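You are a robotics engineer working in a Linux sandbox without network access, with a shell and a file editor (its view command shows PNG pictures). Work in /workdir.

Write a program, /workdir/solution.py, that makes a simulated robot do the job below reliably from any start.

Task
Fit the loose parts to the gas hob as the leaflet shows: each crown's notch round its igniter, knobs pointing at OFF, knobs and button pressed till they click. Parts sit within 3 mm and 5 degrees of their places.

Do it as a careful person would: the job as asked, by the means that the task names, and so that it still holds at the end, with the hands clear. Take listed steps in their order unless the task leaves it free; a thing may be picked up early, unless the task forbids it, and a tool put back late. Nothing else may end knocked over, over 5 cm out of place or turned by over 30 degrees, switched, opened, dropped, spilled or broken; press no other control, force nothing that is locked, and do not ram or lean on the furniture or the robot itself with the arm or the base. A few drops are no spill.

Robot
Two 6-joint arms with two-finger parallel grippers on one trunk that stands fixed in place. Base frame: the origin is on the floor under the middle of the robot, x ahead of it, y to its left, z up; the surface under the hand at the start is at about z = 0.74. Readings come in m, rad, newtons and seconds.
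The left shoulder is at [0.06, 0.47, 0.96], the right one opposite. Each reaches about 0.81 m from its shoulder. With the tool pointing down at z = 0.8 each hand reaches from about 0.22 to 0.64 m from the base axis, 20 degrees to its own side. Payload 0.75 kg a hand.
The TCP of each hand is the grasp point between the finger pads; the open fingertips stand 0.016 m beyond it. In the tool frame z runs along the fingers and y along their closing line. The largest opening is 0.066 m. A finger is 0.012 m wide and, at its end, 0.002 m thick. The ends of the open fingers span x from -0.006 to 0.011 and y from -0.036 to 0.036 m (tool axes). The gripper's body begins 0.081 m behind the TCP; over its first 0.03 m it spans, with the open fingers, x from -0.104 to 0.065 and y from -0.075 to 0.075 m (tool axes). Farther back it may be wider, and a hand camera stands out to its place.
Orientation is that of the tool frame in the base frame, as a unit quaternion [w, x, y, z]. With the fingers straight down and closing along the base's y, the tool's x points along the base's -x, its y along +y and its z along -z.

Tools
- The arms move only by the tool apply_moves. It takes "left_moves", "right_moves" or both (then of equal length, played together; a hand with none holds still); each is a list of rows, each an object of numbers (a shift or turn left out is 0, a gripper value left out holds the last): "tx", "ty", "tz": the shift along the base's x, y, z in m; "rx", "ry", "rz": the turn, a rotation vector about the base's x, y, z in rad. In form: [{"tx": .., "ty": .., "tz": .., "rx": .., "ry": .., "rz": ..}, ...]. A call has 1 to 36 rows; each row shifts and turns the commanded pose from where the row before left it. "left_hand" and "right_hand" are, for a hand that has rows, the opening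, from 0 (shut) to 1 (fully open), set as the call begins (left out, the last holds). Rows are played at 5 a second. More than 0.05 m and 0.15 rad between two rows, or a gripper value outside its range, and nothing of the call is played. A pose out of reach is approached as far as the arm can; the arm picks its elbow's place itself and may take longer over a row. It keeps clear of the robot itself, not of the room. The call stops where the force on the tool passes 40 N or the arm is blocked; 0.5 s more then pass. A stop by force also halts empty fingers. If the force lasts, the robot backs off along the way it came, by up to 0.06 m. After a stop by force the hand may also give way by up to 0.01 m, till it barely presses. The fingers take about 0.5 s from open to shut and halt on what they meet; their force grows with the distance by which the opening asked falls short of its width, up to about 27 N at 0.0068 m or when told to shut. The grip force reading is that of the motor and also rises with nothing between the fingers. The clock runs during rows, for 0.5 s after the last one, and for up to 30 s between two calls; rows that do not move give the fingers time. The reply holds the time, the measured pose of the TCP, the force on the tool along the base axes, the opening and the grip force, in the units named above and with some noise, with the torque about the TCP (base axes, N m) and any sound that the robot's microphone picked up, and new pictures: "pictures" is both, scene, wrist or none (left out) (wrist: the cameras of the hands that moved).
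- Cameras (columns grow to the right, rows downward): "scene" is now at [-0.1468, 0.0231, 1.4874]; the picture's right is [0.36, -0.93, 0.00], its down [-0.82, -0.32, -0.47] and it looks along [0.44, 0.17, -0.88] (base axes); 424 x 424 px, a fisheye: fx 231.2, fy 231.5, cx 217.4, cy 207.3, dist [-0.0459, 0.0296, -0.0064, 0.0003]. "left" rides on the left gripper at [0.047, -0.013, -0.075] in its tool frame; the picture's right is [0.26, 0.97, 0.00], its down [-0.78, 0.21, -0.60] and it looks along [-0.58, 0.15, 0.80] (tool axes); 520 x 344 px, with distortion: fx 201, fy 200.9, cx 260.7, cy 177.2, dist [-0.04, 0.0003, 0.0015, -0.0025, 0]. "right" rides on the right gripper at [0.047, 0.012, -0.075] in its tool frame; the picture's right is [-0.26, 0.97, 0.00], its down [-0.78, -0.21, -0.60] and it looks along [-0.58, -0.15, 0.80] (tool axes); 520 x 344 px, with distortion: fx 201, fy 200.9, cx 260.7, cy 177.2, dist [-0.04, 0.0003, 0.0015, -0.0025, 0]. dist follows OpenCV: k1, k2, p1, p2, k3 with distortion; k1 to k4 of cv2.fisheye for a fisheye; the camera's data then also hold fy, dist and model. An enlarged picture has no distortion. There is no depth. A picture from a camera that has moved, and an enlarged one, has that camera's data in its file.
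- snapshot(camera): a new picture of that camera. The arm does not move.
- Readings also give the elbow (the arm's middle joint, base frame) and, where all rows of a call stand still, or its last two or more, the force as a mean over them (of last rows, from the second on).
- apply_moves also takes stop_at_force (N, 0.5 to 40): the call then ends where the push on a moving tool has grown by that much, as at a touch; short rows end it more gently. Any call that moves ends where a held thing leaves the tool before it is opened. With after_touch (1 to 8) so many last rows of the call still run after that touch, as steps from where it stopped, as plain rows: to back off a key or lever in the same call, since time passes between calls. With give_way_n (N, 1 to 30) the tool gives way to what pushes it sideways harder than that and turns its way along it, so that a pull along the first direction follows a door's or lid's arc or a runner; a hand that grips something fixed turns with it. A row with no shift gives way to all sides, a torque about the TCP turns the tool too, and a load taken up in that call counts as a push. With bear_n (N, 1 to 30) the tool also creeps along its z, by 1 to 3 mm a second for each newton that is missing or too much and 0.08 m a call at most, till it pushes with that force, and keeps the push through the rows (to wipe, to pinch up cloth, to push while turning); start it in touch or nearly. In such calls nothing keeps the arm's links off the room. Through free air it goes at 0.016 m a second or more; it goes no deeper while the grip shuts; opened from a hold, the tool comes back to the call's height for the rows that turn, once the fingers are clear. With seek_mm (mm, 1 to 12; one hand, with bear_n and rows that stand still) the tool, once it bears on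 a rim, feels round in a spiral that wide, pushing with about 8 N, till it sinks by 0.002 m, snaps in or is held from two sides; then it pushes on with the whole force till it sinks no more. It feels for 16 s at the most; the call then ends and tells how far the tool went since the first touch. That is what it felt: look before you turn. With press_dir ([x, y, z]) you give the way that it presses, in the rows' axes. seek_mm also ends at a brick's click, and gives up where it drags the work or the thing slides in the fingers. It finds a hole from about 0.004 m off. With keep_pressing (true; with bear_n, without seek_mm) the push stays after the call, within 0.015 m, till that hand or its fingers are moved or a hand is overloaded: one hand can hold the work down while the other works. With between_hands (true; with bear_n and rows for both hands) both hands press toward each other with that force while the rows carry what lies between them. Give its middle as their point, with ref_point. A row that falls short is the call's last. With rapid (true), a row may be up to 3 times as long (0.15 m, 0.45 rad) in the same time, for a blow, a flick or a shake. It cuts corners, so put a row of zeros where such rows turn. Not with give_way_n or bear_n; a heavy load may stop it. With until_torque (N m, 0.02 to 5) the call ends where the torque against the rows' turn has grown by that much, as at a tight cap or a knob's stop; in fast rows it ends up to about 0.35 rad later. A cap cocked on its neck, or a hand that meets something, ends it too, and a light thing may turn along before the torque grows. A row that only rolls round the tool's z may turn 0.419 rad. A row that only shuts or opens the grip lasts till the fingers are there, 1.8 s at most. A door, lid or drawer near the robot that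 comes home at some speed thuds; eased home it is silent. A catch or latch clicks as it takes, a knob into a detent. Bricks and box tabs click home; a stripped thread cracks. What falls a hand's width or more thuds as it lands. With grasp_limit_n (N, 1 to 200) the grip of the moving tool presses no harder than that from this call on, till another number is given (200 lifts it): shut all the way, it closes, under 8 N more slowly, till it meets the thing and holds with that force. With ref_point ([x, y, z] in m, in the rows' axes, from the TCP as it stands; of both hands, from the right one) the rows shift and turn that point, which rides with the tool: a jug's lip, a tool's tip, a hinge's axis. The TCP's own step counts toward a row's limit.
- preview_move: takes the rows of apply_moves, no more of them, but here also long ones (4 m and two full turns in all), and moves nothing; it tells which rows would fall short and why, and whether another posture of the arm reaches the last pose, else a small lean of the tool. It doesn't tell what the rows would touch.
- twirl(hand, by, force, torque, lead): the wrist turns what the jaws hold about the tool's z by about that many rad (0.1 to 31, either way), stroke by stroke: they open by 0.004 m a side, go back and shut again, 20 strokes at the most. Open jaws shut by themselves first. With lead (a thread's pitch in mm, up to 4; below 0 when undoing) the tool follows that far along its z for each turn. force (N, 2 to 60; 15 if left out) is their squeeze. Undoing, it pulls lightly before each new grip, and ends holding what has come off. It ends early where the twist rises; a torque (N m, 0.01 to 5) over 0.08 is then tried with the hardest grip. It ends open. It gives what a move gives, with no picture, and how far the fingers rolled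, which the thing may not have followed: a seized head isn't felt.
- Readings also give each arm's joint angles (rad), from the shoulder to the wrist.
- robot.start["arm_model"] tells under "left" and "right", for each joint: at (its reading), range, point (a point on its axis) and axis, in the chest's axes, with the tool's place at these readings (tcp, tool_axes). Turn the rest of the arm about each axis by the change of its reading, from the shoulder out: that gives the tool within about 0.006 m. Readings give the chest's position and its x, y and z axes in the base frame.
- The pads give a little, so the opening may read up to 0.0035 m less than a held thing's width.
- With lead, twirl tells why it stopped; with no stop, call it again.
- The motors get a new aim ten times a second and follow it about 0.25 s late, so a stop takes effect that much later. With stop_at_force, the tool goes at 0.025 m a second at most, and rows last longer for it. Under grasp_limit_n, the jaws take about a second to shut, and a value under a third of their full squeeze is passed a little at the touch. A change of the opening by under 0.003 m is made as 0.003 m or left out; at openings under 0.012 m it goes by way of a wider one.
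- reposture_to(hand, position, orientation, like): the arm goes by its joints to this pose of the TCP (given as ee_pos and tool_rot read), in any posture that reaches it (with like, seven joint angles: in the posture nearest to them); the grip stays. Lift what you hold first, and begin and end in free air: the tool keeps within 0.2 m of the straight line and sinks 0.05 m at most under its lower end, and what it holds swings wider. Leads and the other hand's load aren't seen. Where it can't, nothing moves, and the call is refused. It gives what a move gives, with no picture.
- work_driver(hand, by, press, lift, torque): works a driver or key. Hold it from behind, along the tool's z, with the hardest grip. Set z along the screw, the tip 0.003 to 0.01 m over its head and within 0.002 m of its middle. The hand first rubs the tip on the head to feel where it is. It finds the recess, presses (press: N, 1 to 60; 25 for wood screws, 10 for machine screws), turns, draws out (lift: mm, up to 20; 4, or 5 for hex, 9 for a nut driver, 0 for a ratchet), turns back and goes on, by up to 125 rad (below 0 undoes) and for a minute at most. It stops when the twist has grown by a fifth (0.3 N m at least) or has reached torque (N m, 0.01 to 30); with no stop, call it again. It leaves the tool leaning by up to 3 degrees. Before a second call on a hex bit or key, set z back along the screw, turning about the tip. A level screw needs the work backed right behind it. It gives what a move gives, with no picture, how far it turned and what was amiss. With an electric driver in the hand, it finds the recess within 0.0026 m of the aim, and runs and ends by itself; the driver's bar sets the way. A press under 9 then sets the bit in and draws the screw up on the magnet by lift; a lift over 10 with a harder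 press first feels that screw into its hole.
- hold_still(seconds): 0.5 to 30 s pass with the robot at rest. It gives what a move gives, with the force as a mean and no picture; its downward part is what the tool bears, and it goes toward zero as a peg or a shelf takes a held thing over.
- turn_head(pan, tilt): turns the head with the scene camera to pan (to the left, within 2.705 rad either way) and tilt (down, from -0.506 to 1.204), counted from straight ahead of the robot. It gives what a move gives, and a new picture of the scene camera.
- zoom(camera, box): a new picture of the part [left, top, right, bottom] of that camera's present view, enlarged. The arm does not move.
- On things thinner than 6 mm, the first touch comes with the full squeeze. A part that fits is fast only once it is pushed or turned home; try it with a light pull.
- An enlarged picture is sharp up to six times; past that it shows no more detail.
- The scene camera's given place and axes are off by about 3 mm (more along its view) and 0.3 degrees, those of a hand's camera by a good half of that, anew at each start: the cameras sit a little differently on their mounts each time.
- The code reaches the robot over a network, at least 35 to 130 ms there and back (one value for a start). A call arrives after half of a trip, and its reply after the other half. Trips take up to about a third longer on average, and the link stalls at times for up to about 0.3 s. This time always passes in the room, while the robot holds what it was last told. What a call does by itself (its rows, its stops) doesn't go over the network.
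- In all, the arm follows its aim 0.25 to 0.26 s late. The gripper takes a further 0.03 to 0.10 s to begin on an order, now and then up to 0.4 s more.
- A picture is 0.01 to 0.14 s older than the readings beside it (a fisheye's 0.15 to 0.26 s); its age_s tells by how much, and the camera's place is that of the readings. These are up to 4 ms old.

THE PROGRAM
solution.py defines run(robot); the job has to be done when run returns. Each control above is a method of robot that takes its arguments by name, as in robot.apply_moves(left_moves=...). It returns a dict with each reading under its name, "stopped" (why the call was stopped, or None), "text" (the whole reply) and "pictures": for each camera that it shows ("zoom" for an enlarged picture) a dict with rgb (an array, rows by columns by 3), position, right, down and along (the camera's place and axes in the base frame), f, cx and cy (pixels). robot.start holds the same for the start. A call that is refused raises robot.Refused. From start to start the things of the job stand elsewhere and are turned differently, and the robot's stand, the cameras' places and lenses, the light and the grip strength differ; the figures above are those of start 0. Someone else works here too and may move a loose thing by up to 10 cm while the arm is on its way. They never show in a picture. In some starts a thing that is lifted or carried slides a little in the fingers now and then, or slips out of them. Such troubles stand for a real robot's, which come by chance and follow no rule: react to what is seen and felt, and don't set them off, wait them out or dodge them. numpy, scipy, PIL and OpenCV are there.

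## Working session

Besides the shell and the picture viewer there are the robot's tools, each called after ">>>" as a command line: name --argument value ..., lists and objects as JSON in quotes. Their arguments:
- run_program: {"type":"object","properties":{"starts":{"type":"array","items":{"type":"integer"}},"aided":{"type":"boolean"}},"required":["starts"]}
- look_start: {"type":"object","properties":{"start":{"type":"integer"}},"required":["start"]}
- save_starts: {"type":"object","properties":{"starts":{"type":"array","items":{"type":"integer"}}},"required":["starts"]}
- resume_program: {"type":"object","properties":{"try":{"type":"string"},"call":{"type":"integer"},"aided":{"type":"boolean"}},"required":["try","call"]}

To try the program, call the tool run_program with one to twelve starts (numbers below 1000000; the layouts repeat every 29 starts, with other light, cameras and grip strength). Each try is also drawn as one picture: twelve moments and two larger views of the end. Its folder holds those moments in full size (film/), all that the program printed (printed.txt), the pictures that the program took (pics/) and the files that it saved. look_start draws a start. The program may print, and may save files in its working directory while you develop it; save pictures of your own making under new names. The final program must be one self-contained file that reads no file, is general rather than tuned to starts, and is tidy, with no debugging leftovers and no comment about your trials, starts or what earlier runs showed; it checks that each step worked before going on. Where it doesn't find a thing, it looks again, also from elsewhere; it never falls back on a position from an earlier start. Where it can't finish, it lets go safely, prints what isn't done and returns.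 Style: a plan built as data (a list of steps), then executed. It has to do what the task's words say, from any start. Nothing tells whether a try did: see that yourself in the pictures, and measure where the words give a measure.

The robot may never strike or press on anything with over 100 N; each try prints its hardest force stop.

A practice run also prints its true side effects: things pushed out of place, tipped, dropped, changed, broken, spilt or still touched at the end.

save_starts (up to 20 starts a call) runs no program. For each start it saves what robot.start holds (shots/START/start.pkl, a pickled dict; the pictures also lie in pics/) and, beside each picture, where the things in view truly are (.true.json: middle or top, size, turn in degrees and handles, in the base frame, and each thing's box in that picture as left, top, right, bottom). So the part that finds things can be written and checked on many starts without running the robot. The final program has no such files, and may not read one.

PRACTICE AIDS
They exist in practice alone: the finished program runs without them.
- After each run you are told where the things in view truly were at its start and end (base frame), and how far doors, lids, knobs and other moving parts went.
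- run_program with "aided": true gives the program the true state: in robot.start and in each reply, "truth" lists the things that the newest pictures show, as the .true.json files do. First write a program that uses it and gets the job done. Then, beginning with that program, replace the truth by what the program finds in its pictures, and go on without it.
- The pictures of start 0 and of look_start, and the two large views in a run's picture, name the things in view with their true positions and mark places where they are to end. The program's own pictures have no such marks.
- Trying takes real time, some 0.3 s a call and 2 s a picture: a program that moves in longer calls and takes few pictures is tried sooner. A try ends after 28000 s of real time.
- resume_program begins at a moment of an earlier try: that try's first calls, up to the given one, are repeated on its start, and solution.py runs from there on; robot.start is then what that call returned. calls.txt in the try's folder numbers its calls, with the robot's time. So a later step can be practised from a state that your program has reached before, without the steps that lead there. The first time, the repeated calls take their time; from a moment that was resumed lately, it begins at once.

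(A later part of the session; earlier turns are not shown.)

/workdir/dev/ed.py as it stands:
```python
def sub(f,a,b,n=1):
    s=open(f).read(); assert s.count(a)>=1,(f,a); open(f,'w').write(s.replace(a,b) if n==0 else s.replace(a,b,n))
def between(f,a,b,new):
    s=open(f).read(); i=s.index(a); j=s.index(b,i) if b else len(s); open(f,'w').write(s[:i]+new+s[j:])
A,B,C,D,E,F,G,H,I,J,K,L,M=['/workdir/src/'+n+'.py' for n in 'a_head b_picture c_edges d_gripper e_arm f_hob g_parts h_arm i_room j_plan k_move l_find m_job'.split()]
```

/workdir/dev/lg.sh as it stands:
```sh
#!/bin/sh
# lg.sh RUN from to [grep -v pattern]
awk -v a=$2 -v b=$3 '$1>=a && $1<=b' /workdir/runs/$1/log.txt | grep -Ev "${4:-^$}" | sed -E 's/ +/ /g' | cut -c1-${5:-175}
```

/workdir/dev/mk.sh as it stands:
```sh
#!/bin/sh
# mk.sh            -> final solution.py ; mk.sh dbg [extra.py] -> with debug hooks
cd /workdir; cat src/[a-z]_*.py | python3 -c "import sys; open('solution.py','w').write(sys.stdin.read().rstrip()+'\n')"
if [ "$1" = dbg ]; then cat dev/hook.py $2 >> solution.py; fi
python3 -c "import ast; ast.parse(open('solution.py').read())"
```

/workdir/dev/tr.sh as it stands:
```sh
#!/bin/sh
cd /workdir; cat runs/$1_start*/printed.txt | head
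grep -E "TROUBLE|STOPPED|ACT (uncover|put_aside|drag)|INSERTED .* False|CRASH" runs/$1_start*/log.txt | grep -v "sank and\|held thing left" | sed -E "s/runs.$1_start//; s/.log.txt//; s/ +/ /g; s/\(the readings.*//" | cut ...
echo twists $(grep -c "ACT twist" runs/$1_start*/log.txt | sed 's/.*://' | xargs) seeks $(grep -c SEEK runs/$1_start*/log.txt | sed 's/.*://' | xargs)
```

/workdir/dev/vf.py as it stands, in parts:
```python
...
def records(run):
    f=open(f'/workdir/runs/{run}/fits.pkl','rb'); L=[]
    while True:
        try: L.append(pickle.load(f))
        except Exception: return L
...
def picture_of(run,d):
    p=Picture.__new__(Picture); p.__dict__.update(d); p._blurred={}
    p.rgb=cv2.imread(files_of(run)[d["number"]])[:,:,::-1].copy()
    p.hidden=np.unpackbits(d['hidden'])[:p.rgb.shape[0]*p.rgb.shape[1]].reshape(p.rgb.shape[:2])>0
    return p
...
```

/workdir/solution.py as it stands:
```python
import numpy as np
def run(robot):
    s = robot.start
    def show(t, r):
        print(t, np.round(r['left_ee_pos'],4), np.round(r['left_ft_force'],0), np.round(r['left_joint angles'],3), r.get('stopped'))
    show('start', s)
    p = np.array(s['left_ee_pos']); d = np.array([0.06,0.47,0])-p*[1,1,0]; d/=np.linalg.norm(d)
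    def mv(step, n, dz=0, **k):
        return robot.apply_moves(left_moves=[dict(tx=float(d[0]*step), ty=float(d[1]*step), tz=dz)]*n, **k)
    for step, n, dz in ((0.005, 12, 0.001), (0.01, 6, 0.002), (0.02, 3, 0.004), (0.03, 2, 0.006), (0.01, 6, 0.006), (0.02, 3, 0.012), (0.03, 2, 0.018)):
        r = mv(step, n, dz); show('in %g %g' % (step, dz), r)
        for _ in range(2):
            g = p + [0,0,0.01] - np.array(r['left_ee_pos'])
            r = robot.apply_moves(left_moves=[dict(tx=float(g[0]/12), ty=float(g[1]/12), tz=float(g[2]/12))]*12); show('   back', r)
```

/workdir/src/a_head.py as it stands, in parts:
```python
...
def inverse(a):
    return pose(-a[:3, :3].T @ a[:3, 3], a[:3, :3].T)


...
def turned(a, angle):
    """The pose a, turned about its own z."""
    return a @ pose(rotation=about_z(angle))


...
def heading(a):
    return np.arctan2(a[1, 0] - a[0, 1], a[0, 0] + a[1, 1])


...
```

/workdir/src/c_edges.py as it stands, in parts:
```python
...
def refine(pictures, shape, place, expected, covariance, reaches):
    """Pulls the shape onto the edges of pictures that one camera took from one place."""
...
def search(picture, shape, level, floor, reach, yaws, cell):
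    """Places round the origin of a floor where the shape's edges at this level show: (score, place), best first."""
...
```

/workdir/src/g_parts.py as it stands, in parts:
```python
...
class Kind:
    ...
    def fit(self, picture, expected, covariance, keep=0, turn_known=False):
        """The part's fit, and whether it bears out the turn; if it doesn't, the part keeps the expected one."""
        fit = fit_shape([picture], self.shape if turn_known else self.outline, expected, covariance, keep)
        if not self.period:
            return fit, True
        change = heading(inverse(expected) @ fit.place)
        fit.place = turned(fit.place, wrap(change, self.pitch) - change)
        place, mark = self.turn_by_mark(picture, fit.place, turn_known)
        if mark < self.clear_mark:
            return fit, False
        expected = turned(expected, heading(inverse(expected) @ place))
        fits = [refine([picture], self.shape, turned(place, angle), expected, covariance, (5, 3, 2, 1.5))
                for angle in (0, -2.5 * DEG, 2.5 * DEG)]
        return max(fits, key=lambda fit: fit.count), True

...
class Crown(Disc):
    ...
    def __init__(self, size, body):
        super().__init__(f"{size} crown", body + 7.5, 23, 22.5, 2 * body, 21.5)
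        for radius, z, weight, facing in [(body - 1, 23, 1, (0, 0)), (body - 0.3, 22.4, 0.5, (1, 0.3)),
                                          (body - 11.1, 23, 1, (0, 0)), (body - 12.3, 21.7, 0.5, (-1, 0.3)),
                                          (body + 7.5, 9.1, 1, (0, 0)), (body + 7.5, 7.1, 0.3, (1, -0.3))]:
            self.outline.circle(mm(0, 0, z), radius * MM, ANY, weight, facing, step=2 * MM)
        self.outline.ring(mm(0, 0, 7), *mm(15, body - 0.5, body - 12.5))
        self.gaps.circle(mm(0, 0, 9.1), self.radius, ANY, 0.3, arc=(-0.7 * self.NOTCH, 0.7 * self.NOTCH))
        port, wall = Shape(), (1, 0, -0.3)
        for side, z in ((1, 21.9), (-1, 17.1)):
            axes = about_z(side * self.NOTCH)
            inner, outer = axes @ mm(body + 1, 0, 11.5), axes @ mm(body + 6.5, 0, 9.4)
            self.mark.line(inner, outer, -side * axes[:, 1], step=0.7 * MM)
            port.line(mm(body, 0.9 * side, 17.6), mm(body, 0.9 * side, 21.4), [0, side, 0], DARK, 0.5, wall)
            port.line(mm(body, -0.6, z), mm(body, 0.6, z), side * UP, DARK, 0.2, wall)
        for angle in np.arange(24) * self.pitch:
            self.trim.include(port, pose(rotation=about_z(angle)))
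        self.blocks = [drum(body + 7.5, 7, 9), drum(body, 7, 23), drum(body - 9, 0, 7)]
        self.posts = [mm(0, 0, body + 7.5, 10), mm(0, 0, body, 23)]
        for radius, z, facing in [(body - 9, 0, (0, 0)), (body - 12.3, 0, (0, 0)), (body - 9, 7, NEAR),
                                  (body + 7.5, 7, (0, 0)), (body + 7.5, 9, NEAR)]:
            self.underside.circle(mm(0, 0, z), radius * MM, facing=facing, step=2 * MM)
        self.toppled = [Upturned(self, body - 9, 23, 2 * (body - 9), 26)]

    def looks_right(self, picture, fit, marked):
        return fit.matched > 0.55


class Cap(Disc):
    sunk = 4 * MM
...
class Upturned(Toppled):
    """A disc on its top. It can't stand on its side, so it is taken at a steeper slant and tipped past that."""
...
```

```bash
cd /workdir; cat > dev/t50.py <<'EOF'
__name__='x'
exec(open('/workdir/dev/vf.py').read())
n=0
for run in sys.argv[1:]:
    run=os.path.basename(run)
    for r in records(run):
        if not r['shape'].endswith(('crown','knob')) or 'toppled' in r['shape'] or not r['note'].startswith('mark') or 'spot' in r['note']: continue
        kind=[k for k in KINDS if k.name==r['shape']][0]
        if float(r['note'].split()[1])<kind.clear_mark: continue
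        p=picture_of(run,r['pics'][0]); n+=1
        e=turned(r['e'],heading(inverse(r['e'])@r['place']))
        fits=[refine([p],kind.shape,turned(r['place'],a*DEG),e,r['c'],(5,3,2,1.5)) for a in (0,-2.5,2.5,-5,5)]
        b=max(fits,key=lambda f:f.count); d=heading(inverse(r['place'])@b.place)/DEG
        if abs(d)>1.5: print(run,r['call'],r['shape'],'m %.2f -> %.2f'%(r['matched'],b.matched),'n %.0f -> %.0f'%(r['count'],b.count),'turn %.1f'%d,'was from expected %.1f'%(heading(inverse(r['e'])@r['place'])/DEG),flush=True)
print(n)
EOF
(timeout 550 python3 dev/t50.py runs/037_start* > /tmp/a.txt 2>&1 & timeout 550 python3 dev/t50.py runs/036_start* > /tmp/b.txt 2>&1; wait); cat /tmp/a.txt /tmp/b.txt
```

```text
037_start105 172 medium crown m 0.09 -> 0.09 n 31 -> 28 turn 1.7 was from expected 147.8
037_start106 92 small crown m 0.61 -> 0.75 n 124 -> 150 turn 5.2 was from expected -5.2
037_start106 99 small crown m 0.58 -> 0.76 n 119 -> 151 turn 4.7 was from expected -4.8
037_start106 117 small crown m 0.61 -> 0.77 n 124 -> 153 turn 3.5 was from expected -3.5
037_start106 126 small crown m 0.59 -> 0.76 n 121 -> 151 turn 4.8 was from expected -4.9
037_start106 140 small crown m 0.40 -> 0.43 n 81 -> 86 turn -2.9 was from expected 7.8
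037_start109 35 medium crown m 0.86 -> 0.82 n 281 -> 282 turn -2.1 was from expected -0.0
1150
036_start87 165 medium crown m 0.08 -> 0.08 n 25 -> 24 turn -2.9 was from expected -77.8
036_start89 90 small crown m 0.57 -> 0.73 n 106 -> 132 turn 4.5 was from expected -4.6
036_start89 93 small crown m 0.61 -> 0.76 n 112 -> 137 turn 3.9 was from expected 0.6
036_start93 135 medium crown m 0.60 -> 0.74 n 167 -> 208 turn 4.9 was from expected 1.6
036_start94 566 knob m 0.78 -> 0.92 n 101 -> 120 turn 3.1 was from expected -3.4
036_start97 162 small crown m 0.72 -> 0.78 n 145 -> 157 turn 4.7 was from expected -0.0
1152
```

```bash
cd /workdir; python3 - <<'EOF'
import glob,re
L=[]
for f in glob.glob('runs/0[123]*/log.txt'):
    prev=None
    for l in open(f):
        m=re.search(r'fit (\d+) (toppled )?(small|medium) crown (Upturned )?m([\d.]+) n(\d+)',l)
        if m:
            if m[2] and prev and prev[1]==m[1] and not prev[2] and float(m[5])>float(prev[5])-0.1: L.append((float(prev[5]),float(m[5]),f.split('/')[1],m[1]))
            prev=m
print(sorted(L)[-15:],len(L))
EOF
```

```text
[(0.56, 0.78, '028_start1', '290'), (0.57, 0.51, '037_start102', '269'), (0.57, 0.77, '025_start0', '161'), (0.58, 0.62, '025_start7', '76'), (0.59, 0.76, '026_start1', '371'), (0.6, 0.64, '026_start1', '402'), (0.6, 0.75, '025_start1', '76'), (0.61, 0.7, '028_start3', '293'), (0.62, 0.65, '026_start1', '337'), (0.62, 0.74, '026_start1', '234'), (0.64, 0.62, '028_start5', '299'), (0.64, 0.73, '037_start107', '57'), (0.65, 0.62, '029_start58', '254'), (0.67, 0.58, '037_start106', '272'), (0.67, 0.59, '035_start84', '216')] 16
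```

```bash
cd /workdir; grep -n "hob m" runs/037_start107/log.txt | awk '{print $2,$6,$7,$8,$9,$10,$11,$12,$13,$14,$15}' | tail -5; grep -E "STOPPED|TROUBLE|SEEK|INSERTED .* False" runs/037_start107/log.txt | sed -E 's/ +/ /g' | cut -c1-150
```

```text
901 m0.84 n80 [0.9 -0.5 0.7 0.0 -0.1 0.0]  
904 m0.80 n57 [0.1 0.2 -0.0 0.1 -0.1 0.2]  
907 m0.80 n58 [-0.1 0.1 -0.1 0.1 -0.0 0.1]  
910 m0.82 n57 [0.1 0.1 -0.6 -0.0 -0.1 -0.1]  
913 m0.85 n77 [0.3 0.1 -0.1 0.0 -0.0 0.0]  
 54 STOPPED apply_moves stopped in row 22 (left hand): the held thing left the tool; the commanded pose is now the measured one
 54 TROUBLE the part slipped out of the fingers
 55 TROUBLE the medium crown isn't where it was
 98 TROUBLE the small crown isn't where it was
 234 STOPPED apply_moves stopped in row 3 (left hand): it sank and bears again, or is held from two sides; the commanded pose is now the measured one
 234 SEEK [0.1 0.3 -5.5 0.2 -0.5 0.2] [ 7. -4. 4.]
 737 STOPPED apply_moves stopped in row 6 (left hand): the force on the tool passed its limit at 44 N (the readings are from after the stop); the comm
 846 STOPPED apply_moves stopped in row 3 (right hand): it sank and bears again, or is held from two sides; the commanded pose is now the measured one
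 846 SEEK [1.2 2.7 -7.2 1.0 -1.0 0.1] [2. 3. 0.]
```

```bash
cd /workdir; python3 - <<'EOF'
exec(open('dev/ed.py').read())
sub(G, "for angle in (0, -2.5 * DEG, 2.5 * DEG)]", "for angle in np.array([0, -2.5, 2.5, -5, 5]) * DEG]")
sub(G, '''        self.toppled = [Upturned(self, body - 9, 23, 2 * (body - 9), 26)]

''', '''        self.toppled = [Upturned(self, body - 9, 23, 2 * (body - 9), 26)]

    def is_there(self, picture, fit):
        """An upturned crown shows no ports, so it can't match very well."""
        return fit.matched > 0.78 or super().is_there(picture, fit)

''')
EOF
sh dev/mk.sh dbg; diff -r src src_bak7
```

```text
diff -r src/g_parts.py src_bak7/g_parts.py
82c82
<                 for angle in np.array([0, -2.5, 2.5, -5, 5]) * DEG]
---
>                 for angle in (0, -2.5 * DEG, 2.5 * DEG)]
150,153d149
< 
<     def is_there(self, picture, fit):
<         """An upturned crown shows no ports, so it can't match very well."""
<         return fit.matched > 0.78 or super().is_there(picture, fit)
diff -r src/h_arm.py src_bak7/h_arm.py
8d7
< ELBOW_STEP = 0.1          # in rad a row: the shoulder can't keep up with a faster elbow, and the hand dips
147,148c146,147
<         rows, elbows = [], self.kinematics.solve(np.array(path))[0][:, 2]
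<         for start, end, bend in zip(path, path[1:], np.abs(np.diff(elbows))):
---
>         rows = []
>         for start, end in zip(path, path[1:]):
150c149
<             count = int(max(norm(twist[:3]) / 0.04, norm(twist[3:]) / 0.14, bend / ELBOW_STEP)) + 1
---
>             count = int(max(norm(twist[:3]) / 0.04, norm(twist[3:]) / 0.14)) + 1
```

>>> run_program --starts '[110,111,112,113,114,115,116,117,118,119,120,121]'

```text
start 110: the program ran to its end; ended at 1492 s after 1004 calls; force stops 2, the hardest at 50 N; side effects: none; picture: runs/039_start110/film.png
truly, at the start (base frame, m): medium burner crown middle [0.627, -0.145, 0.751], turned -99.0 degrees; medium burner cap middle [0.418, -0.222, 0.746], turned -5.0 degrees; pan support middle [0.322, 0.571, 0.763], turned -82.0 degrees; medium burner crown middle [0.32, -0.163, 0.751], turned -170.0 degrees; medium burner cap middle [0.609, -0.412, 0.746], turned 123.0 degrees; pan support middle [0.503, 0.599, 0.763], turned -86.0 degrees; small burner crown middle [0.507, -0.115, 0.751], turned -50.0 degrees; small burner cap middle [0.443, -0.321, 0.746], turned 22.0 degrees; pan support middle [0.449, 0.779, 0.763], turned 166.0 degrees; hob knob middle [0.409, -0.147, 0.752], turned 125.0 degrees; hob knob middle [0.403, -0.415, 0.752], turned -139.0 degrees; hob knob middle [0.332, -0.268, 0.752], turned -76.0 degrees; spark button cap middle [0.541, -0.29, 0.748], turned -162.0 degrees; gas hob middle [0.44, 0.2, 0.773], turned -90.0 degrees
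truly, at the end (base frame, m): medium burner crown middle [0.528, 0.065, 0.798], turned -90.0 degrees; medium burner cap middle [0.527, 0.065, 0.81], turned 55.0 degrees; pan support middle [0.529, 0.344, 0.809], turned -180.0 degrees; medium burner crown middle [0.527, 0.345, 0.798], turned -90.0 degrees; medium burner cap middle [0.527, 0.346, 0.81], turned -57.0 degrees; pan support middle [0.352, 0.26, 0.809], turned 179.0 degrees; small burner cap middle [0.351, 0.261, 0.81], turned 125.0 degrees; pan support middle [0.529, 0.064, 0.809], turned 0.0 degrees; hob knob middle [0.302, 0.115, 0.801], turned -89.0 degrees; hob knob middle [0.302, 0.005, 0.801], turned -89.0 degrees; hob knob middle [0.302, 0.06, 0.801], turned -92.0 degrees; spark button cap middle [0.385, 0.005, 0.797], turned -74.0 degrees

start 111: the program ran to its end; ended at 1431 s after 944 calls; force stops 0; side effects: none; picture: runs/039_start111/film.png
truly, at the start (base frame, m): medium burner crown middle [0.577, -0.065, 0.751], turned -80.0 degrees; medium burner cap middle [0.525, -0.199, 0.746], turned 154.0 degrees; pan support middle [0.381, 0.602, 0.763], turned -88.0 degrees; medium burner crown middle [0.363, -0.096, 0.751], turned -84.0 degrees; medium burner cap middle [0.687, -0.148, 0.746], turned -123.0 degrees; pan support middle [0.66, 0.614, 0.763], turned -91.0 degrees; small burner crown middle [0.454, -0.044, 0.751], turned -98.0 degrees; small burner cap middle [0.579, -0.322, 0.746], turned 26.0 degrees; pan support middle [0.457, 0.824, 0.763], turned -71.0 degrees; hob knob middle [0.378, -0.283, 0.752], turned 64.0 degrees; hob knob middle [0.355, -0.198, 0.752], turned 96.0 degrees; hob knob middle [0.416, -0.218, 0.752], turned 12.0 degrees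; spark button cap middle [0.458, -0.357, 0.748], turned 59.0 degrees; gas hob middle [0.49, 0.25, 0.773], turned -90.0 degrees
truly, at the end (base frame, m): medium burner crown middle [0.579, 0.115, 0.798], turned -90.0 degrees; medium burner cap middle [0.579, 0.395, 0.81], turned -161.0 degrees; pan support middle [0.402, 0.309, 0.809], turned 180.0 degrees; medium burner crown middle [0.579, 0.395, 0.798], turned -90.0 degrees; medium burner cap middle [0.579, 0.116, 0.81], turned 28.0 degrees; pan support middle [0.578, 0.394, 0.809], turned 180.0 degrees; small burner crown middle [0.403, 0.309, 0.798], turned -90.0 degrees; small burner cap middle [0.403, 0.31, 0.81], turned 102.0 degrees; pan support middle [0.579, 0.114, 0.809], turned -180.0 degrees; hob knob middle [0.352, 0.055, 0.801], turned -91.0 degrees; hob knob middle [0.352, 0.165, 0.801], turned -90.0 degrees; hob knob middle [0.352, 0.11, 0.801], turned -90.0 degrees; spark button cap middle [0.435, 0.055, 0.797], turned 15.0 degrees; gas hob middle [0.49, 0.25, 0.773], turned -90.0 degrees

start 112: the program ran to its end; ended at 1247 s after 836 calls; force stops 0; side effects: none; picture: runs/039_start112/film.png
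truly, at the start (base frame, m): medium burner crown middle [0.524, 0.038, 0.751], turned -172.0 degrees; medium burner cap middle [0.395, -0.08, 0.746], turned 83.0 degrees; pan support middle [0.343, 0.703, 0.763], turned -99.0 degrees; medium burner crown middle [0.292, 0.039, 0.751], turned -142.0 degrees; medium burner cap middle [0.584, -0.144, 0.746], turned 122.0 degrees; pan support middle [0.648, 0.71, 0.763], turned -173.0 degrees; small burner crown middle [0.399, 0.013, 0.751], turned -94.0 degrees; small burner cap middle [0.327, -0.254, 0.746], turned -173.0 degrees; pan support middle [0.348, 0.928, 0.763], turned -4.0 degrees; hob knob middle [0.307, -0.059, 0.752], turned 25.0 degrees; hob knob middle [0.299, -0.123, 0.752], turned -136.0 degrees; hob knob middle [0.472, -0.201, 0.752], turned -122.0 degrees; spark button cap middle [0.486, -0.287, 0.748], turned -149.0 degrees; gas hob middle [0.44, 0.35, 0.773], turned -90.0 degrees
truly, at the end (base frame, m): medium burner crown middle [0.528, 0.216, 0.798], turned -90.0 degrees; medium burner cap middle [0.529, 0.496, 0.81], turned 94.0 degrees; pan support middle [0.353, 0.411, 0.809], turned -180.0 degrees; medium burner crown middle [0.529, 0.496, 0.798], turned -90.0 degrees; medium burner cap middle [0.528, 0.216, 0.81], turned -169.0 degrees; pan support middle [0.528, 0.496, 0.809], turned 180.0 degrees; small burner crown middle [0.351, 0.411, 0.798], turned -90.0 degrees; small burner cap middle [0.351, 0.411, 0.81], turned -128.0 degrees; pan support middle [0.528, 0.215, 0.809], turned -90.0 degrees; hob knob middle [0.302, 0.265, 0.801], turned -90.0 degrees; hob knob middle [0.302, 0.155, 0.801], turned -90.0 degrees; hob knob middle [0.302, 0.21, 0.801], turned -90.0 degrees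; spark button cap middle [0.385, 0.155, 0.797], turned -123.0 degrees; gas hob middle [0.44, 0.35, 0.773], turned -90.0 degrees

start 113: the program ran to its end; ended at 1225 s after 874 calls; force stops 0; side effects: none; picture: runs/039_start113/film.png
truly, at the start (base frame, m): medium burner crown middle [0.63, -0.096, 0.751], turned -5.0 degrees; medium burner cap middle [0.625, -0.194, 0.746], turned 177.0 degrees; pan support middle [0.337, 0.64, 0.763], turned -94.0 degrees; medium burner crown middle [0.308, -0.014, 0.751], turned -142.0 degrees; medium burner cap middle [0.485, -0.114, 0.746], turned -58.0 degrees; pan support middle [0.531, 0.709, 0.763], turned 102.0 degrees; small burner crown middle [0.413, -0.006, 0.751], turned -74.0 degrees; small burner cap middle [0.513, 0.006, 0.746], turned 159.0 degrees; pan support middle [0.328, 0.837, 0.763], turned 168.0 degrees; hob knob middle [0.391, -0.22, 0.752], turned -109.0 degrees; hob knob middle [0.353, -0.121, 0.752], turned -27.0 degrees; hob knob middle [0.474, -0.216, 0.752], turned 169.0 degrees; spark button cap middle [0.372, -0.269, 0.748], turned 98.0 degrees; gas hob middle [0.44, 0.3, 0.773], turned -90.0 degrees
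truly, at the end (base frame, m): medium burner crown middle [0.528, 0.164, 0.798], turned -90.0 degrees; medium burner cap middle [0.527, 0.446, 0.81], turned -99.0 degrees; pan support middle [0.528, 0.444, 0.809], turned -180.0 degrees; medium burner crown middle [0.528, 0.445, 0.798], turned -91.0 degrees; medium burner cap middle [0.527, 0.164, 0.81], turned 137.0 degrees; pan support middle [0.529, 0.164, 0.809], turned 0.0 degrees; small burner crown middle [0.351, 0.361, 0.798], turned -89.0 degrees; small burner cap middle [0.351, 0.361, 0.81], turned -51.0 degrees; pan support middle [0.353, 0.359, 0.809], turned 90.0 degrees; hob knob middle [0.302, 0.16, 0.801], turned -91.0 degrees; hob knob middle [0.302, 0.215, 0.801], turned -90.0 degrees; hob knob middle [0.302, 0.105, 0.801], turned -88.0 degrees; spark button cap middle [0.385, 0.105, 0.797], turned 143.0 degrees; gas hob middle [0.44, 0.3, 0.773], turned -90.0 degrees

start 114: the program ran to its end; ended at 1445 s after 984 calls; force stops 0; side effects: none; picture: runs/039_start114/film.png
truly, at the start (base frame, m): medium burner crown middle [0.545, -0.005, 0.751], turned -61.0 degrees; medium burner cap middle [0.606, -0.241, 0.746], turned 91.0 degrees; pan support middle [0.308, 0.674, 0.763], turned -83.0 degrees; medium burner crown middle [0.288, -0.005, 0.751], turned -149.0 degrees; medium burner cap middle [0.475, -0.139, 0.746], turned -135.0 degrees; pan support middle [0.626, 0.655, 0.763], turned -72.0 degrees; small burner crown middle [0.393, 0.005, 0.751], turned -66.0 degrees; small burner cap middle [0.363, -0.123, 0.746], turned -55.0 degrees; pan support middle [0.336, 0.869, 0.763], turned 150.0 degrees; hob knob middle [0.278, -0.162, 0.752], turned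 50.0 degrees; hob knob middle [0.307, -0.228, 0.752], turned -109.0 degrees; hob knob middle [0.524, -0.267, 0.752], turned -63.0 degrees; spark button cap middle [0.638, -0.119, 0.748], turned -40.0 degrees; gas hob middle [0.44, 0.3, 0.773], turned -90.0 degrees
truly, at the end (base frame, m): medium burner crown middle [0.528, 0.164, 0.798], turned -90.0 degrees; medium burner cap middle [0.528, 0.165, 0.81], turned -163.0 degrees; pan support middle [0.352, 0.361, 0.809], turned 180.0 degrees; medium burner crown middle [0.528, 0.444, 0.798], turned -90.0 degrees; medium burner cap middle [0.528, 0.444, 0.81], turned -62.0 degrees; pan support middle [0.528, 0.444, 0.809], turned -180.0 degrees; small burner crown middle [0.353, 0.36, 0.798], turned -91.0 degrees; small burner cap middle [0.353, 0.359, 0.81], turned 5.0 degrees; pan support middle [0.527, 0.165, 0.809], turned 0.0 degrees; hob knob middle [0.302, 0.16, 0.801], turned -90.0 degrees; hob knob middle [0.302, 0.215, 0.801], turned -90.0 degrees; hob knob middle [0.302, 0.105, 0.801], turned -90.0 degrees; spark button cap middle [0.385, 0.105, 0.797], turned -11.0 degrees; gas hob middle [0.44, 0.3, 0.773], turned -90.0 degrees

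start 115: the program ran to its end; ended at 1362 s after 912 calls; force stops 0; side effects: none; picture: runs/039_start115/film.png
truly, at the start (base frame, m): medium burner crown middle [0.569, 0.002, 0.751], turned -7.0 degrees; medium burner cap middle [0.536, -0.289, 0.746], turned 161.0 degrees; pan support middle [0.316, 0.657, 0.763], turned 91.0 degrees; medium burner crown middle [0.281, -0.045, 0.751], turned -144.0 degrees; medium burner cap middle [0.429, -0.122, 0.746], turned -123.0 degrees; pan support middle [0.601, 0.671, 0.763], turned -109.0 degrees; small burner crown middle [0.429, -0.013, 0.751], turned -74.0 degrees; small burner cap middle [0.439, -0.346, 0.746], turned 17.0 degrees; pan support middle [0.63, 0.872, 0.763], turned 3.0 degrees; hob knob middle [0.322, -0.159, 0.752], turned 100.0 degrees; hob knob middle [0.433, -0.223, 0.752], turned -166.0 degrees; hob knob middle [0.316, -0.25, 0.752], turned -164.0 degrees; spark button cap middle [0.687, -0.217, 0.748], turned 19.0 degrees; gas hob middle [0.44, 0.3, 0.773], turned -90.0 degrees
truly, at the end (base frame, m): medium burner crown middle [0.528, 0.165, 0.798], turned -90.0 degrees; medium burner cap middle [0.527, 0.446, 0.81], turned -80.0 degrees; pan support middle [0.352, 0.359, 0.809], turned 1.0 degrees; medium burner crown middle [0.527, 0.445, 0.798], turned -90.0 degrees; medium burner cap middle [0.527, 0.165, 0.81], turned -79.0 degrees; pan support middle [0.527, 0.164, 0.809], turned -180.0 degrees; small burner crown middle [0.353, 0.36, 0.798], turned -90.0 degrees; small burner cap middle [0.353, 0.36, 0.81], turned 107.0 degrees; pan support middle [0.528, 0.446, 0.809], turned 0.0 degrees; hob knob middle [0.302, 0.16, 0.801], turned -89.0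 degrees; hob knob middle [0.302, 0.215, 0.801], turned -92.0 degrees; hob knob middle [0.302, 0.105, 0.801], turned -93.0 degrees; spark button cap middle [0.385, 0.105, 0.797], turned 57.0 degrees; gas hob middle [0.44, 0.3, 0.773], turned -90.0 degrees

start 116: the program ran to its end; ended at 1242 s after 891 calls; force stops 1, the hardest at 51 N; side effects: none; picture: runs/039_start116/film.png
truly, at the start (base frame, m): medium burner crown middle [0.565, -0.045, 0.751], turned -83.0 degrees; medium burner cap middle [0.379, -0.324, 0.746], turned -61.0 degrees; pan support middle [0.342, 0.635, 0.763], turned -93.0 degrees; medium burner crown middle [0.296, -0.009, 0.751], turned -101.0 degrees; medium burner cap middle [0.594, -0.14, 0.746], turned -74.0 degrees; pan support middle [0.513, 0.645, 0.763], turned -98.0 degrees; small burner crown middle [0.455, -0.009, 0.751], turned -142.0 degrees; small burner cap middle [0.358, -0.126, 0.746], turned -170.0 degrees; pan support middle [0.456, 0.842, 0.763], turned 156.0 degrees; hob knob middle [0.274, -0.134, 0.752], turned -26.0 degrees; hob knob middle [0.331, -0.204, 0.752], turned 177.0 degrees; hob knob middle [0.524, -0.334, 0.752], turned 150.0 degrees; spark button cap middle [0.475, -0.154, 0.748], turned 39.0 degrees; gas hob middle [0.44, 0.3, 0.773], turned -90.0 degrees
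truly, at the end (base frame, m): medium burner crown middle [0.529, 0.164, 0.798], turned -90.0 degrees; medium burner cap middle [0.528, 0.444, 0.81], turned -46.0 degrees; pan support middle [0.352, 0.359, 0.809], turned 180.0 degrees; medium burner crown middle [0.528, 0.444, 0.798], turned -90.0 degrees; medium burner cap middle [0.529, 0.164, 0.81], turned 33.0 degrees; pan support middle [0.527, 0.164, 0.809], turned 180.0 degrees; small burner crown middle [0.352, 0.36, 0.798], turned -90.0 degrees; small burner cap middle [0.353, 0.36, 0.81], turned 130.0 degrees; pan support middle [0.529, 0.445, 0.809], turned 90.0 degrees; hob knob middle [0.302, 0.16, 0.801], turned -90.0 degrees; hob knob middle [0.302, 0.105, 0.801], turned -90.0 degrees; hob knob middle [0.302, 0.215, 0.801], turned -91.0 degrees; spark button cap middle [0.385, 0.105, 0.797], turned 62.0 degrees; gas hob middle [0.44, 0.3, 0.773], turned -90.0 degrees

start 117: the program ran to its end; ended at 1464 s after 987 calls; force stops 0; side effects: none; picture: runs/039_start117/film.png
truly, at the start (base frame, m): medium burner crown middle [0.521, -0.085, 0.751], turned -103.0 degrees; medium burner cap middle [0.446, -0.358, 0.746], turned -8.0 degrees; pan support middle [0.33, 0.611, 0.763], turned -71.0 degrees; medium burner crown middle [0.303, -0.095, 0.751], turned -159.0 degrees; medium burner cap middle [0.57, -0.255, 0.746], turned -98.0 degrees; pan support middle [0.603, 0.611, 0.763], turned -128.0 degrees; small burner crown middle [0.41, -0.093, 0.751], turned -89.0 degrees; small burner cap middle [0.661, -0.302, 0.746], turned 70.0 degrees; pan support middle [0.423, 0.816, 0.763], turned 93.0 degrees; hob knob middle [0.293, -0.192, 0.752], turned -31.0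 degrees; hob knob middle [0.404, -0.175, 0.752], turned 64.0 degrees; hob knob middle [0.485, -0.17, 0.752], turned 91.0 degrees; spark button cap middle [0.363, -0.227, 0.748], turned 14.0 degrees; gas hob middle [0.44, 0.25, 0.773], turned -90.0 degrees
truly, at the end (base frame, m): medium burner crown middle [0.526, 0.114, 0.798], turned -90.0 degrees; medium burner cap middle [0.529, 0.393, 0.81], turned 82.0 degrees; pan support middle [0.351, 0.309, 0.809], turned 180.0 degrees; medium burner crown middle [0.529, 0.394, 0.798], turned -90.0 degrees; medium burner cap middle [0.526, 0.114, 0.81], turned -24.0 degrees; pan support middle [0.527, 0.393, 0.809], turned 180.0 degrees; small burner crown middle [0.35, 0.31, 0.798], turned -90.0 degrees; small burner cap middle [0.351, 0.311, 0.81], turned 116.0 degrees; pan support middle [0.527, 0.113, 0.809], turned 0.0 degrees; hob knob middle [0.3, 0.11, 0.801], turned -89.0 degrees; hob knob middle [0.3, 0.165, 0.801], turned -88.0 degrees; hob knob middle [0.299, 0.055, 0.801], turned -91.0 degrees; spark button cap middle [0.382, 0.054, 0.797], turned -44.0 degrees; gas hob middle [0.439, 0.249, 0.773], turned -90.0 degrees

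start 118: the program ran to its end; ended at 1400 s after 919 calls; force stops 0; side effects: none; picture: runs/039_start118/film.png
truly, at the start (base frame, m): medium burner crown middle [0.517, 0.073, 0.751], turned 71.0 degrees; medium burner cap middle [0.682, -0.108, 0.746], turned -143.0 degrees; pan support middle [0.345, 0.773, 0.763], turned -96.0 degrees; medium burner crown middle [0.31, 0.054, 0.751], turned -150.0 degrees; medium burner cap middle [0.541, -0.077, 0.746], turned -131.0 degrees; pan support middle [0.582, 0.757, 0.763], turned -71.0 degrees; small burner crown middle [0.408, 0.032, 0.751], turned -92.0 degrees; small burner cap middle [0.422, -0.164, 0.746], turned 1.0 degrees; pan support middle [0.423, 0.948, 0.763], turned 179.0 degrees; hob knob middle [0.278, -0.118, 0.752], turned 172.0 degrees; hob knob middle [0.423, -0.231, 0.752], turned -169.0 degrees; hob knob middle [0.386, -0.071, 0.752], turned -7.0 degrees; spark button cap middle [0.29, -0.211, 0.748], turned -165.0 degrees; gas hob middle [0.44, 0.4, 0.773], turned -90.0 degrees; gas hob leaflet middle [0.753, 0.388, 0.873], turned -94.0 degrees
truly, at the end (base frame, m): medium burner crown middle [0.527, 0.265, 0.798], turned -90.0 degrees; medium burner cap middle [0.526, 0.265, 0.81], turned -56.0 degrees; pan support middle [0.528, 0.264, 0.809], turned -180.0 degrees; medium burner crown middle [0.528, 0.546, 0.798], turned -90.0 degrees; medium burner cap middle [0.528, 0.545, 0.81], turned -70.0 degrees; pan support middle [0.529, 0.546, 0.809], turned -90.0 degrees; small burner crown middle [0.351, 0.46, 0.798], turned -90.0 degrees; small burner cap middle [0.35, 0.46, 0.81], turned 59.0 degrees; pan support middle [0.352, 0.459, 0.809],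 turned 90.0 degrees; hob knob middle [0.302, 0.205, 0.801], turned -90.0 degrees; hob knob middle [0.302, 0.26, 0.801], turned -88.0 degrees; hob knob middle [0.302, 0.315, 0.801], turned -90.0 degrees; spark button cap middle [0.385, 0.205, 0.797], turned 101.0 degrees; gas hob middle [0.44, 0.4, 0.773], turned -90.0 degrees

start 119: the program ran to its end; ended at 1246 s after 846 calls; force stops 0; side effects: none; picture: runs/039_start119/film.png
truly, at the start (base frame, m): medium burner crown middle [0.592, 0.098, 0.751], turned 164.0 degrees; medium burner cap middle [0.404, -0.025, 0.746], turned -2.0 degrees; pan support middle [0.341, 0.758, 0.763], turned -91.0 degrees; medium burner crown middle [0.287, 0.088, 0.751], turned -146.0 degrees; medium burner cap middle [0.573, -0.08, 0.746], turned -176.0 degrees; pan support middle [0.627, 0.753, 0.763], turned -113.0 degrees; small burner crown middle [0.489, 0.066, 0.751], turned -95.0 degrees; small burner cap middle [0.324, -0.022, 0.746], turned -75.0 degrees; pan support middle [0.45, 0.979, 0.763], turned -172.0 degrees; hob knob middle [0.296, -0.131, 0.752], turned 44.0 degrees; hob knob middle [0.402, -0.131, 0.752], turned -125.0 degrees; hob knob middle [0.487, -0.017, 0.752], turned -145.0 degrees; spark button cap middle [0.52, -0.183, 0.748], turned 50.0 degrees; gas hob middle [0.44, 0.4, 0.773], turned -90.0 degrees; gas hob leaflet middle [0.765, 0.283, 0.873], turned -89.0 degrees
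truly, at the end (base frame, m): medium burner crown middle [0.527, 0.266, 0.798], turned -90.0 degrees; medium burner cap middle [0.527, 0.545, 0.81], turned -167.0 degrees; pan support middle [0.528, 0.264, 0.809], turned 180.0 degrees; medium burner crown middle [0.527, 0.545, 0.798], turned -90.0 degrees; medium burner cap middle [0.526, 0.265, 0.81], turned -116.0 degrees; pan support middle [0.528, 0.544, 0.809], turned -180.0 degrees; small burner crown middle [0.351, 0.46, 0.798], turned -90.0 degrees; small burner cap middle [0.351, 0.46, 0.81], turned -165.0 degrees; pan support middle [0.353, 0.461, 0.809], turned -180.0 degrees; hob knob middle [0.302, 0.315, 0.801], turned -89.0 degrees; hob knob middle [0.302, 0.26, 0.801], turned -90.0 degrees; hob knob middle [0.302, 0.205, 0.801], turned -91.0 degrees; spark button cap middle [0.385, 0.205, 0.797], turned 97.0 degrees; gas hob middle [0.44, 0.4, 0.773], turned -90.0 degrees

start 120: the program ran to its end; ended at 1302 s after 854 calls; force stops 0; side effects: none; picture: runs/039_start120/film.png
truly, at the start (base frame, m): medium burner crown middle [0.697, -0.176, 0.751], turned 15.0 degrees; medium burner cap middle [0.559, -0.311, 0.746], turned -43.0 degrees; pan support middle [0.387, 0.503, 0.763], turned -93.0 degrees; medium burner crown middle [0.456, -0.187, 0.751], turned -168.0 degrees; medium burner cap middle [0.701, -0.3, 0.746], turned -12.0 degrees; pan support middle [0.608, 0.503, 0.763], turned -113.0 degrees; small burner crown middle [0.556, -0.161, 0.751], turned -169.0 degrees; small burner cap middle [0.39, -0.455, 0.746], turned -4.0 degrees; pan support middle [0.57, 0.712, 0.763], turned -91.0 degrees; hob knob middle [0.358, -0.327, 0.752], turned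 -172.0 degrees; hob knob middle [0.367, -0.192, 0.752], turned -126.0 degrees; hob knob middle [0.468, -0.295, 0.752], turned -138.0 degrees; spark button cap middle [0.632, -0.403, 0.748], turned -131.0 degrees; gas hob middle [0.49, 0.15, 0.773], turned -90.0 degrees
truly, at the end (base frame, m): medium burner crown middle [0.579, 0.014, 0.798], turned -88.0 degrees; medium burner cap middle [0.576, 0.295, 0.81], turned 33.0 degrees; pan support middle [0.402, 0.21, 0.809], turned 180.0 degrees; medium burner crown middle [0.577, 0.295, 0.798], turned -90.0 degrees; medium burner cap middle [0.579, 0.014, 0.81], turned 47.0 degrees; pan support middle [0.578, 0.014, 0.809], turned -90.0 degrees; small burner crown middle [0.401, 0.21, 0.798], turned -90.0 degrees; small burner cap middle [0.401, 0.209, 0.81], turned -49.0 degrees; pan support middle [0.577, 0.294, 0.809], turned -180.0 degrees; hob knob middle [0.352, 0.065, 0.801], turned -89.0 degrees; hob knob middle [0.352, -0.045, 0.801], turned -90.0 degrees; hob knob middle [0.352, 0.01, 0.801], turned -91.0 degrees; spark button cap middle [0.435, -0.045, 0.797], turned -88.0 degrees

start 121: the program ran to its end; ended at 1189 s after 846 calls; force stops 0; side effects: none; picture: runs/039_start121/film.png
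truly, at the start (base frame, m): medium burner crown middle [0.592, 0.087, 0.751], turned -56.0 degrees; medium burner cap middle [0.419, -0.02, 0.746], turned -178.0 degrees; pan support middle [0.348, 0.756, 0.763], turned -88.0 degrees; medium burner crown middle [0.312, 0.091, 0.751], turned 48.0 degrees; medium burner cap middle [0.569, -0.124, 0.746], turned 92.0 degrees; pan support middle [0.542, 0.785, 0.763], turned -126.0 degrees; small burner crown middle [0.446, 0.065, 0.751], turned -74.0 degrees; small burner cap middle [0.479, -0.238, 0.746], turned 145.0 degrees; pan support middle [0.421, 1.001, 0.763], turned 119.0 degrees; hob knob middle [0.283, -0.131, 0.752], turned -130.0 degrees; hob knob middle [0.313, -0.201, 0.752], turned 104.0 degrees; hob knob middle [0.444, -0.16, 0.752], turned -81.0 degrees; spark button cap middle [0.313, -0.015, 0.748], turned 180.0 degrees; gas hob middle [0.44, 0.4, 0.773], turned -90.0 degrees
truly, at the end (base frame, m): medium burner crown middle [0.528, 0.265, 0.798], turned -90.0 degrees; medium burner cap middle [0.526, 0.544, 0.81], turned -29.0 degrees; pan support middle [0.528, 0.264, 0.809], turned 180.0 degrees; medium burner crown middle [0.527, 0.545, 0.798], turned -89.0 degrees; medium burner cap middle [0.527, 0.265, 0.81], turned 166.0 degrees; pan support middle [0.353, 0.459, 0.809], turned 180.0 degrees; small burner crown middle [0.352, 0.461, 0.798], turned -89.0 degrees; small burner cap middle [0.351, 0.46, 0.81], turned 115.0 degrees; pan support middle [0.528, 0.544, 0.809], turned 0.0 degrees; hob knob middle [0.302, 0.26, 0.801], turned -88.0 degrees; hob knob middle [0.302, 0.205, 0.801], turned -89.0 degrees; hob knob middle [0.302, 0.315, 0.801], turned -90.0 degrees; spark button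 cap middle [0.385, 0.205, 0.797], turned 165.0 degrees; gas hob middle [0.44, 0.4, 0.773], turned -90.0 degrees
```

```bash
cd /workdir; sh dev/tr.sh 039; cat dev/chk.py | head -30
```

```text
110: 378 ACT uncover
110: 851 STOPPED apply_moves stopped in row 5 (left hand): the force on the tool passed its limit at 50 N 
110: 939 STOPPED apply_moves stopped in row 4 (left hand): the force on the tool passed its limit at 41 N 
111: 772 INSERTED right knob False [-2.7 -3.1 0.3 0.1 -0.7 -0.8]
112: 481 TROUBLE the knob isn't where it was
114: 52 TROUBLE the part slipped out of the fingers
114: 53 TROUBLE the medium crown isn't where it was
114: 289 TROUBLE the small crown isn't where it was
114: 312 TROUBLE the small crown lies otherwise than planned for
115: 84 TROUBLE the small crown isn't where it was
116: 760 STOPPED apply_moves stopped in row 6 (left hand): the force on the tool passed its limit at 51 N 
117: 165 TROUBLE the part slipped out of the fingers
117: 166 TROUBLE the medium crown isn't where it was
118: 49 TROUBLE the part slipped out of the fingers
118: 50 TROUBLE the medium crown isn't where it was
118: 72 TROUBLE the small crown isn't where it was
118: 434 TROUBLE the part slipped out of the fingers
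118: 435 TROUBLE the pan support isn't where it was
118: 645 TROUBLE the knob isn't where it was
118: 731 TROUBLE the knob isn't where it was
119: 161 TROUBLE the medium crown isn't where it was
120: 110 TROUBLE the small crown isn't where it was
121: 38 TROUBLE the medium crown isn't where it was
twists 1 3 0 0 2 1 1 3 0 1 1 2 seeks 2 2 1 1 3 0 1 2 1 1 2 0
import sys,re,glob,numpy as np,collections
D=collections.defaultdict(list)
for pre in sys.argv[1:]:
  for f in sorted(glob.glob(f'runs/{pre}*/log.txt')):
    for l in open(f):
        m=re.match(r'\s*(\d+)\s+CHECK (.*?) (ok|press|REMEDY) \[(.*?)\](.*)',l)
        if not m: continue
        v=np.array(m[4].split(),float); e=re.search(r'ERR \[(.*?)\] (\S+)',m[5])
        e=np.r_[np.array(e[1].split(),float),float(e[2])] if e else np.full(4,np.nan)
        name=m[2].split()[-1]+('' if 'crown' not in m[2] else '')+' '+m[3]
        D[name].append(np.r_[np.hypot(v[0],v[1]),v[2:],np.hypot(e[0],e[1]),e[3]])
np.set_printoptions(precision=1,suppress=True,linewidth=200)
print('name n | side z tilt yaw errside erryaw : min / median / p95 / max')
for k,v in sorted(D.items()):
    v=np.array(v); print('%-14s %3d'%(k,len(v)),np.nanmin(v,0),np.nanmedian(v,0),np.nanpercentile(v,95,0),np.nanmax(v,0))
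```

```bash
cd /workdir; sh dev/lg.sh 039_start110 330 380 'fit |steer|settle|line|cross' 170; echo; sh dev/lg.sh 039_start110 838 853 'fit ' 150; echo;  sh dev/lg.sh 039_start111 757 790 'fit |settle' 150
```

```text
 335 grip 60.0 -> 60.2 [-1.3 1.1 -0.1 0.2 -0.1 0.1]
 336 LEG left small cap from [-96.0 -180.0 0.0 0.0 0.0 105.0] to [-88.0 60.0 18.0 0.0 0.0 104.8] final cost 0.3 tilt 0 q [1.01 0.79 1.2 0.02 1.1 0.26]
 339 MEASURE small cap True True at [-96.3 -180.9 791.5] yaw 105.2 tilt 0.0
 344 MEASURE small cap True True at [-96.0 -180.9 791.5] yaw 105.3 tilt 0.0
 349 grip 0.0 -> 46.3 [-0.0 0.2 -0.5 -0.0 0.0 -0.0]
 353 HELD small cap slid [0.4 0.4 0.4 -0.2 -0.1 -0.0] at [-87.5 55.4 861.4] yaw 104.9 tilt 1.4
 360 HELD small cap slid [0.0 0.0 -0.0 0.0 -0.0 -0.0] at [-88.2 60.1 824.3] yaw 104.8 tilt 0.2
 366 HELD small cap slid [0.0 -0.0 -0.0 0.0 0.1 0.0] at [-88.4 60.1 808.5] yaw 105.4 tilt 0.1
 366 INSERTED front cap True [-0.4 0.1 -1.0 -0.0 -0.1 0.4]
 368 grip 60.0 -> 60.2 [-1.2 0.5 -1.4 -0.0 0.0 -0.0]
 372 MEASURE small cap True True at [-88.4 60.4 808.5] yaw 105.4 tilt 0.2
 372 CHECK front cap ok [-0.4 0.4 -1.0 0.2 0.0] 
 372 END front cap True 799s
 372 STEP front crown
 375 MEASURE small crown True True at [-89.3 60.1 799.8] yaw 174.1 tilt 0.0
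 375 CHECK front crown REMEDY [1.3 -0.1 0.2 0.0 -5.9] 
 378 MEASURE small crown True True at [-89.4 59.1 799.5] yaw 173.8 tilt 0.2
 378 CHECK front crown REMEDY [1.5 0.9 -0.1 0.2 -6.2] 
 378 ACT uncover
 378 LEG left small cap from [-88.4 60.4 17.0 -0.1 -0.1 105.2] to [-96.0 -80.0 0.0 0.0 0.0 90.0] relay cost 1.7 tilt 0 q [ 0.63 0.28 2.07 0.02 0.75 -0.11]

 839 MEASURE knob True True at [-137.3 -195.2 800.7] yaw 1.3 tilt 0.3
 839 settle True [1.2 -1.4 3.0 -0.5 -0.1 0.4] F [ 5. -11. -3.] n 0
 840 grip 0.0 -> 0.0 [0.4 0.3 0.4 0.1 -0.1 0.0]
 841 steer [1.6 -1.2 0.0] dz 0.0 F [ 5. -10. -4.]
 842 steer [-1.9 1.9 -0.6] dz 0.0 F [-2. 1. -4.]
 843 steer [-0.3 -0.9 0.8] dz 0.0 F [ 4. -8. -3.]
 844 steer [0.3 0.5 -1.0] dz -3.5 F [ 1. -1. 4.]
 845 steer [-0.0 1.0 -0.9] dz -3.5 F [ 1. -0. 4.]
 846 steer [-0.6 1.9 1.3] dz -3.5 F [-2. 4. 8.]
 847 steer [-0.5 1.5 2.5] dz -2.7 F [-1. 3. 18.]
 848 push 10 [-0.3 1.6 -0.0 0.5 -0.4 -0.7] [-1. 2. 8.]
 849 push 15 [-0.6 0.3 -0.9 0.1 0.2 0.4] [-2. 2. 20.]
 850 push 20 [0.0 -0.1 -0.1 -0.1 0.3 0.1] [ 7. -13. 28.]
 851 STOPPED apply_moves stopped in row 5 (left hand): the force on the tool passed its limit at 50 N (the readings are from after the stop); the comm
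 851 TEXT heard: snap
 851 push 25 [1.7 -1.7 0.4 -0.6 -0.3 -0.3] [ 1. -2. -0.]
 852 line [-0.7 2.3 -6.5 0.6 0.1 0.1] F [ 1. -1. -6.] n 1
 853 cross left [0.301 0.016 0.886] miss [0.4 -4.2 2.9 1.3 -1.1 -0.2]

 757 HELD knob slid [0.8 -0.4 -1.2 2.2 0.2 -0.6] at [-140.0 -197.1 841.1] yaw 1.8 tilt 4.1
 762 HELD knob slid [0.4 -0.4 0.1 0.8 1.0 0.2] at [-140.6 -196.3 819.4] yaw 0.4 tilt 1.6
 765 steer [-0.3 -0.5 1.5] dz -6.7 F [-0. -1. 4.]
 766 steer [0.5 -0.7 -0.8] dz 0.0 F [1. 1. 4.]
 767 steer [-0.1 0.2 -0.0] dz 0.0 F [1. 2. 2.]
 768 steer [-0.4 -0.7 0.0] dz -3.5 F [1. 1. 4.]
 769 steer [-0.8 -1.3 -2.3] dz -3.5 F [-1. -1. 3.]
 770 steer [-0.9 -1.4 -0.6] dz -3.5 F [1. 1. 6.]
 772 HELD knob slid [-0.1 0.0 -0.1 -0.2 -0.3 0.1] at [-140.8 -198.1 801.1] yaw -0.8 tilt 0.7
 772 INSERTED right knob False [-2.7 -3.1 0.3 0.1 -0.7 -0.8]
 773 line [-1.4 -1.5 -5.2 -0.3 0.2 0.2] F [ 2. 3. -7.] n 1
 775 HELD knob slid [0.2 -0.1 0.1 0.3 0.5 0.2] at [-140.2 -197.6 826.3] yaw -0.6 tilt 0.5
 781 HELD knob slid [0.1 -0.0 -0.0 0.1 0.2 -0.1] at [-138.2 -197.2 818.5] yaw -0.0 tilt 0.3
 782 steer [0.3 -0.2 3.3] dz -4.4 F [1. 2. 3.]
 783 steer [1.1 1.1 -9.7] dz -3.5 F [0. 1. 5.]
 784 steer [1.3 1.1 0.7] dz -3.5 F [-4. -8. 17.]
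 786 HELD knob slid [0.1 0.0 -0.2 -0.1 0.2 0.1] at [-138.5 -195.6 801.0] yaw -0.4 tilt 1.0
 786 INSERTED right knob True [-0.7 -0.5 0.2 0.6 0.8 -0.4]
 787 line [0.3 0.7 -0.4 -0.1 0.3 -0.0] F [ -7. -14. 17.] n 1
 788 grip 48.0 -> 48.6 [1.5 -0.9 -3.1 0.0 0.4 -0.3]
 789 line [-6.4 -5.0 -18.3 -2.1 0.5 0.8] F [ 1. 3. -7.] n 1
 790 cross right [ 0.27 -0.47 1.08] miss [-0.7 6.8 15.6 1.0 2.2 0.2]
```

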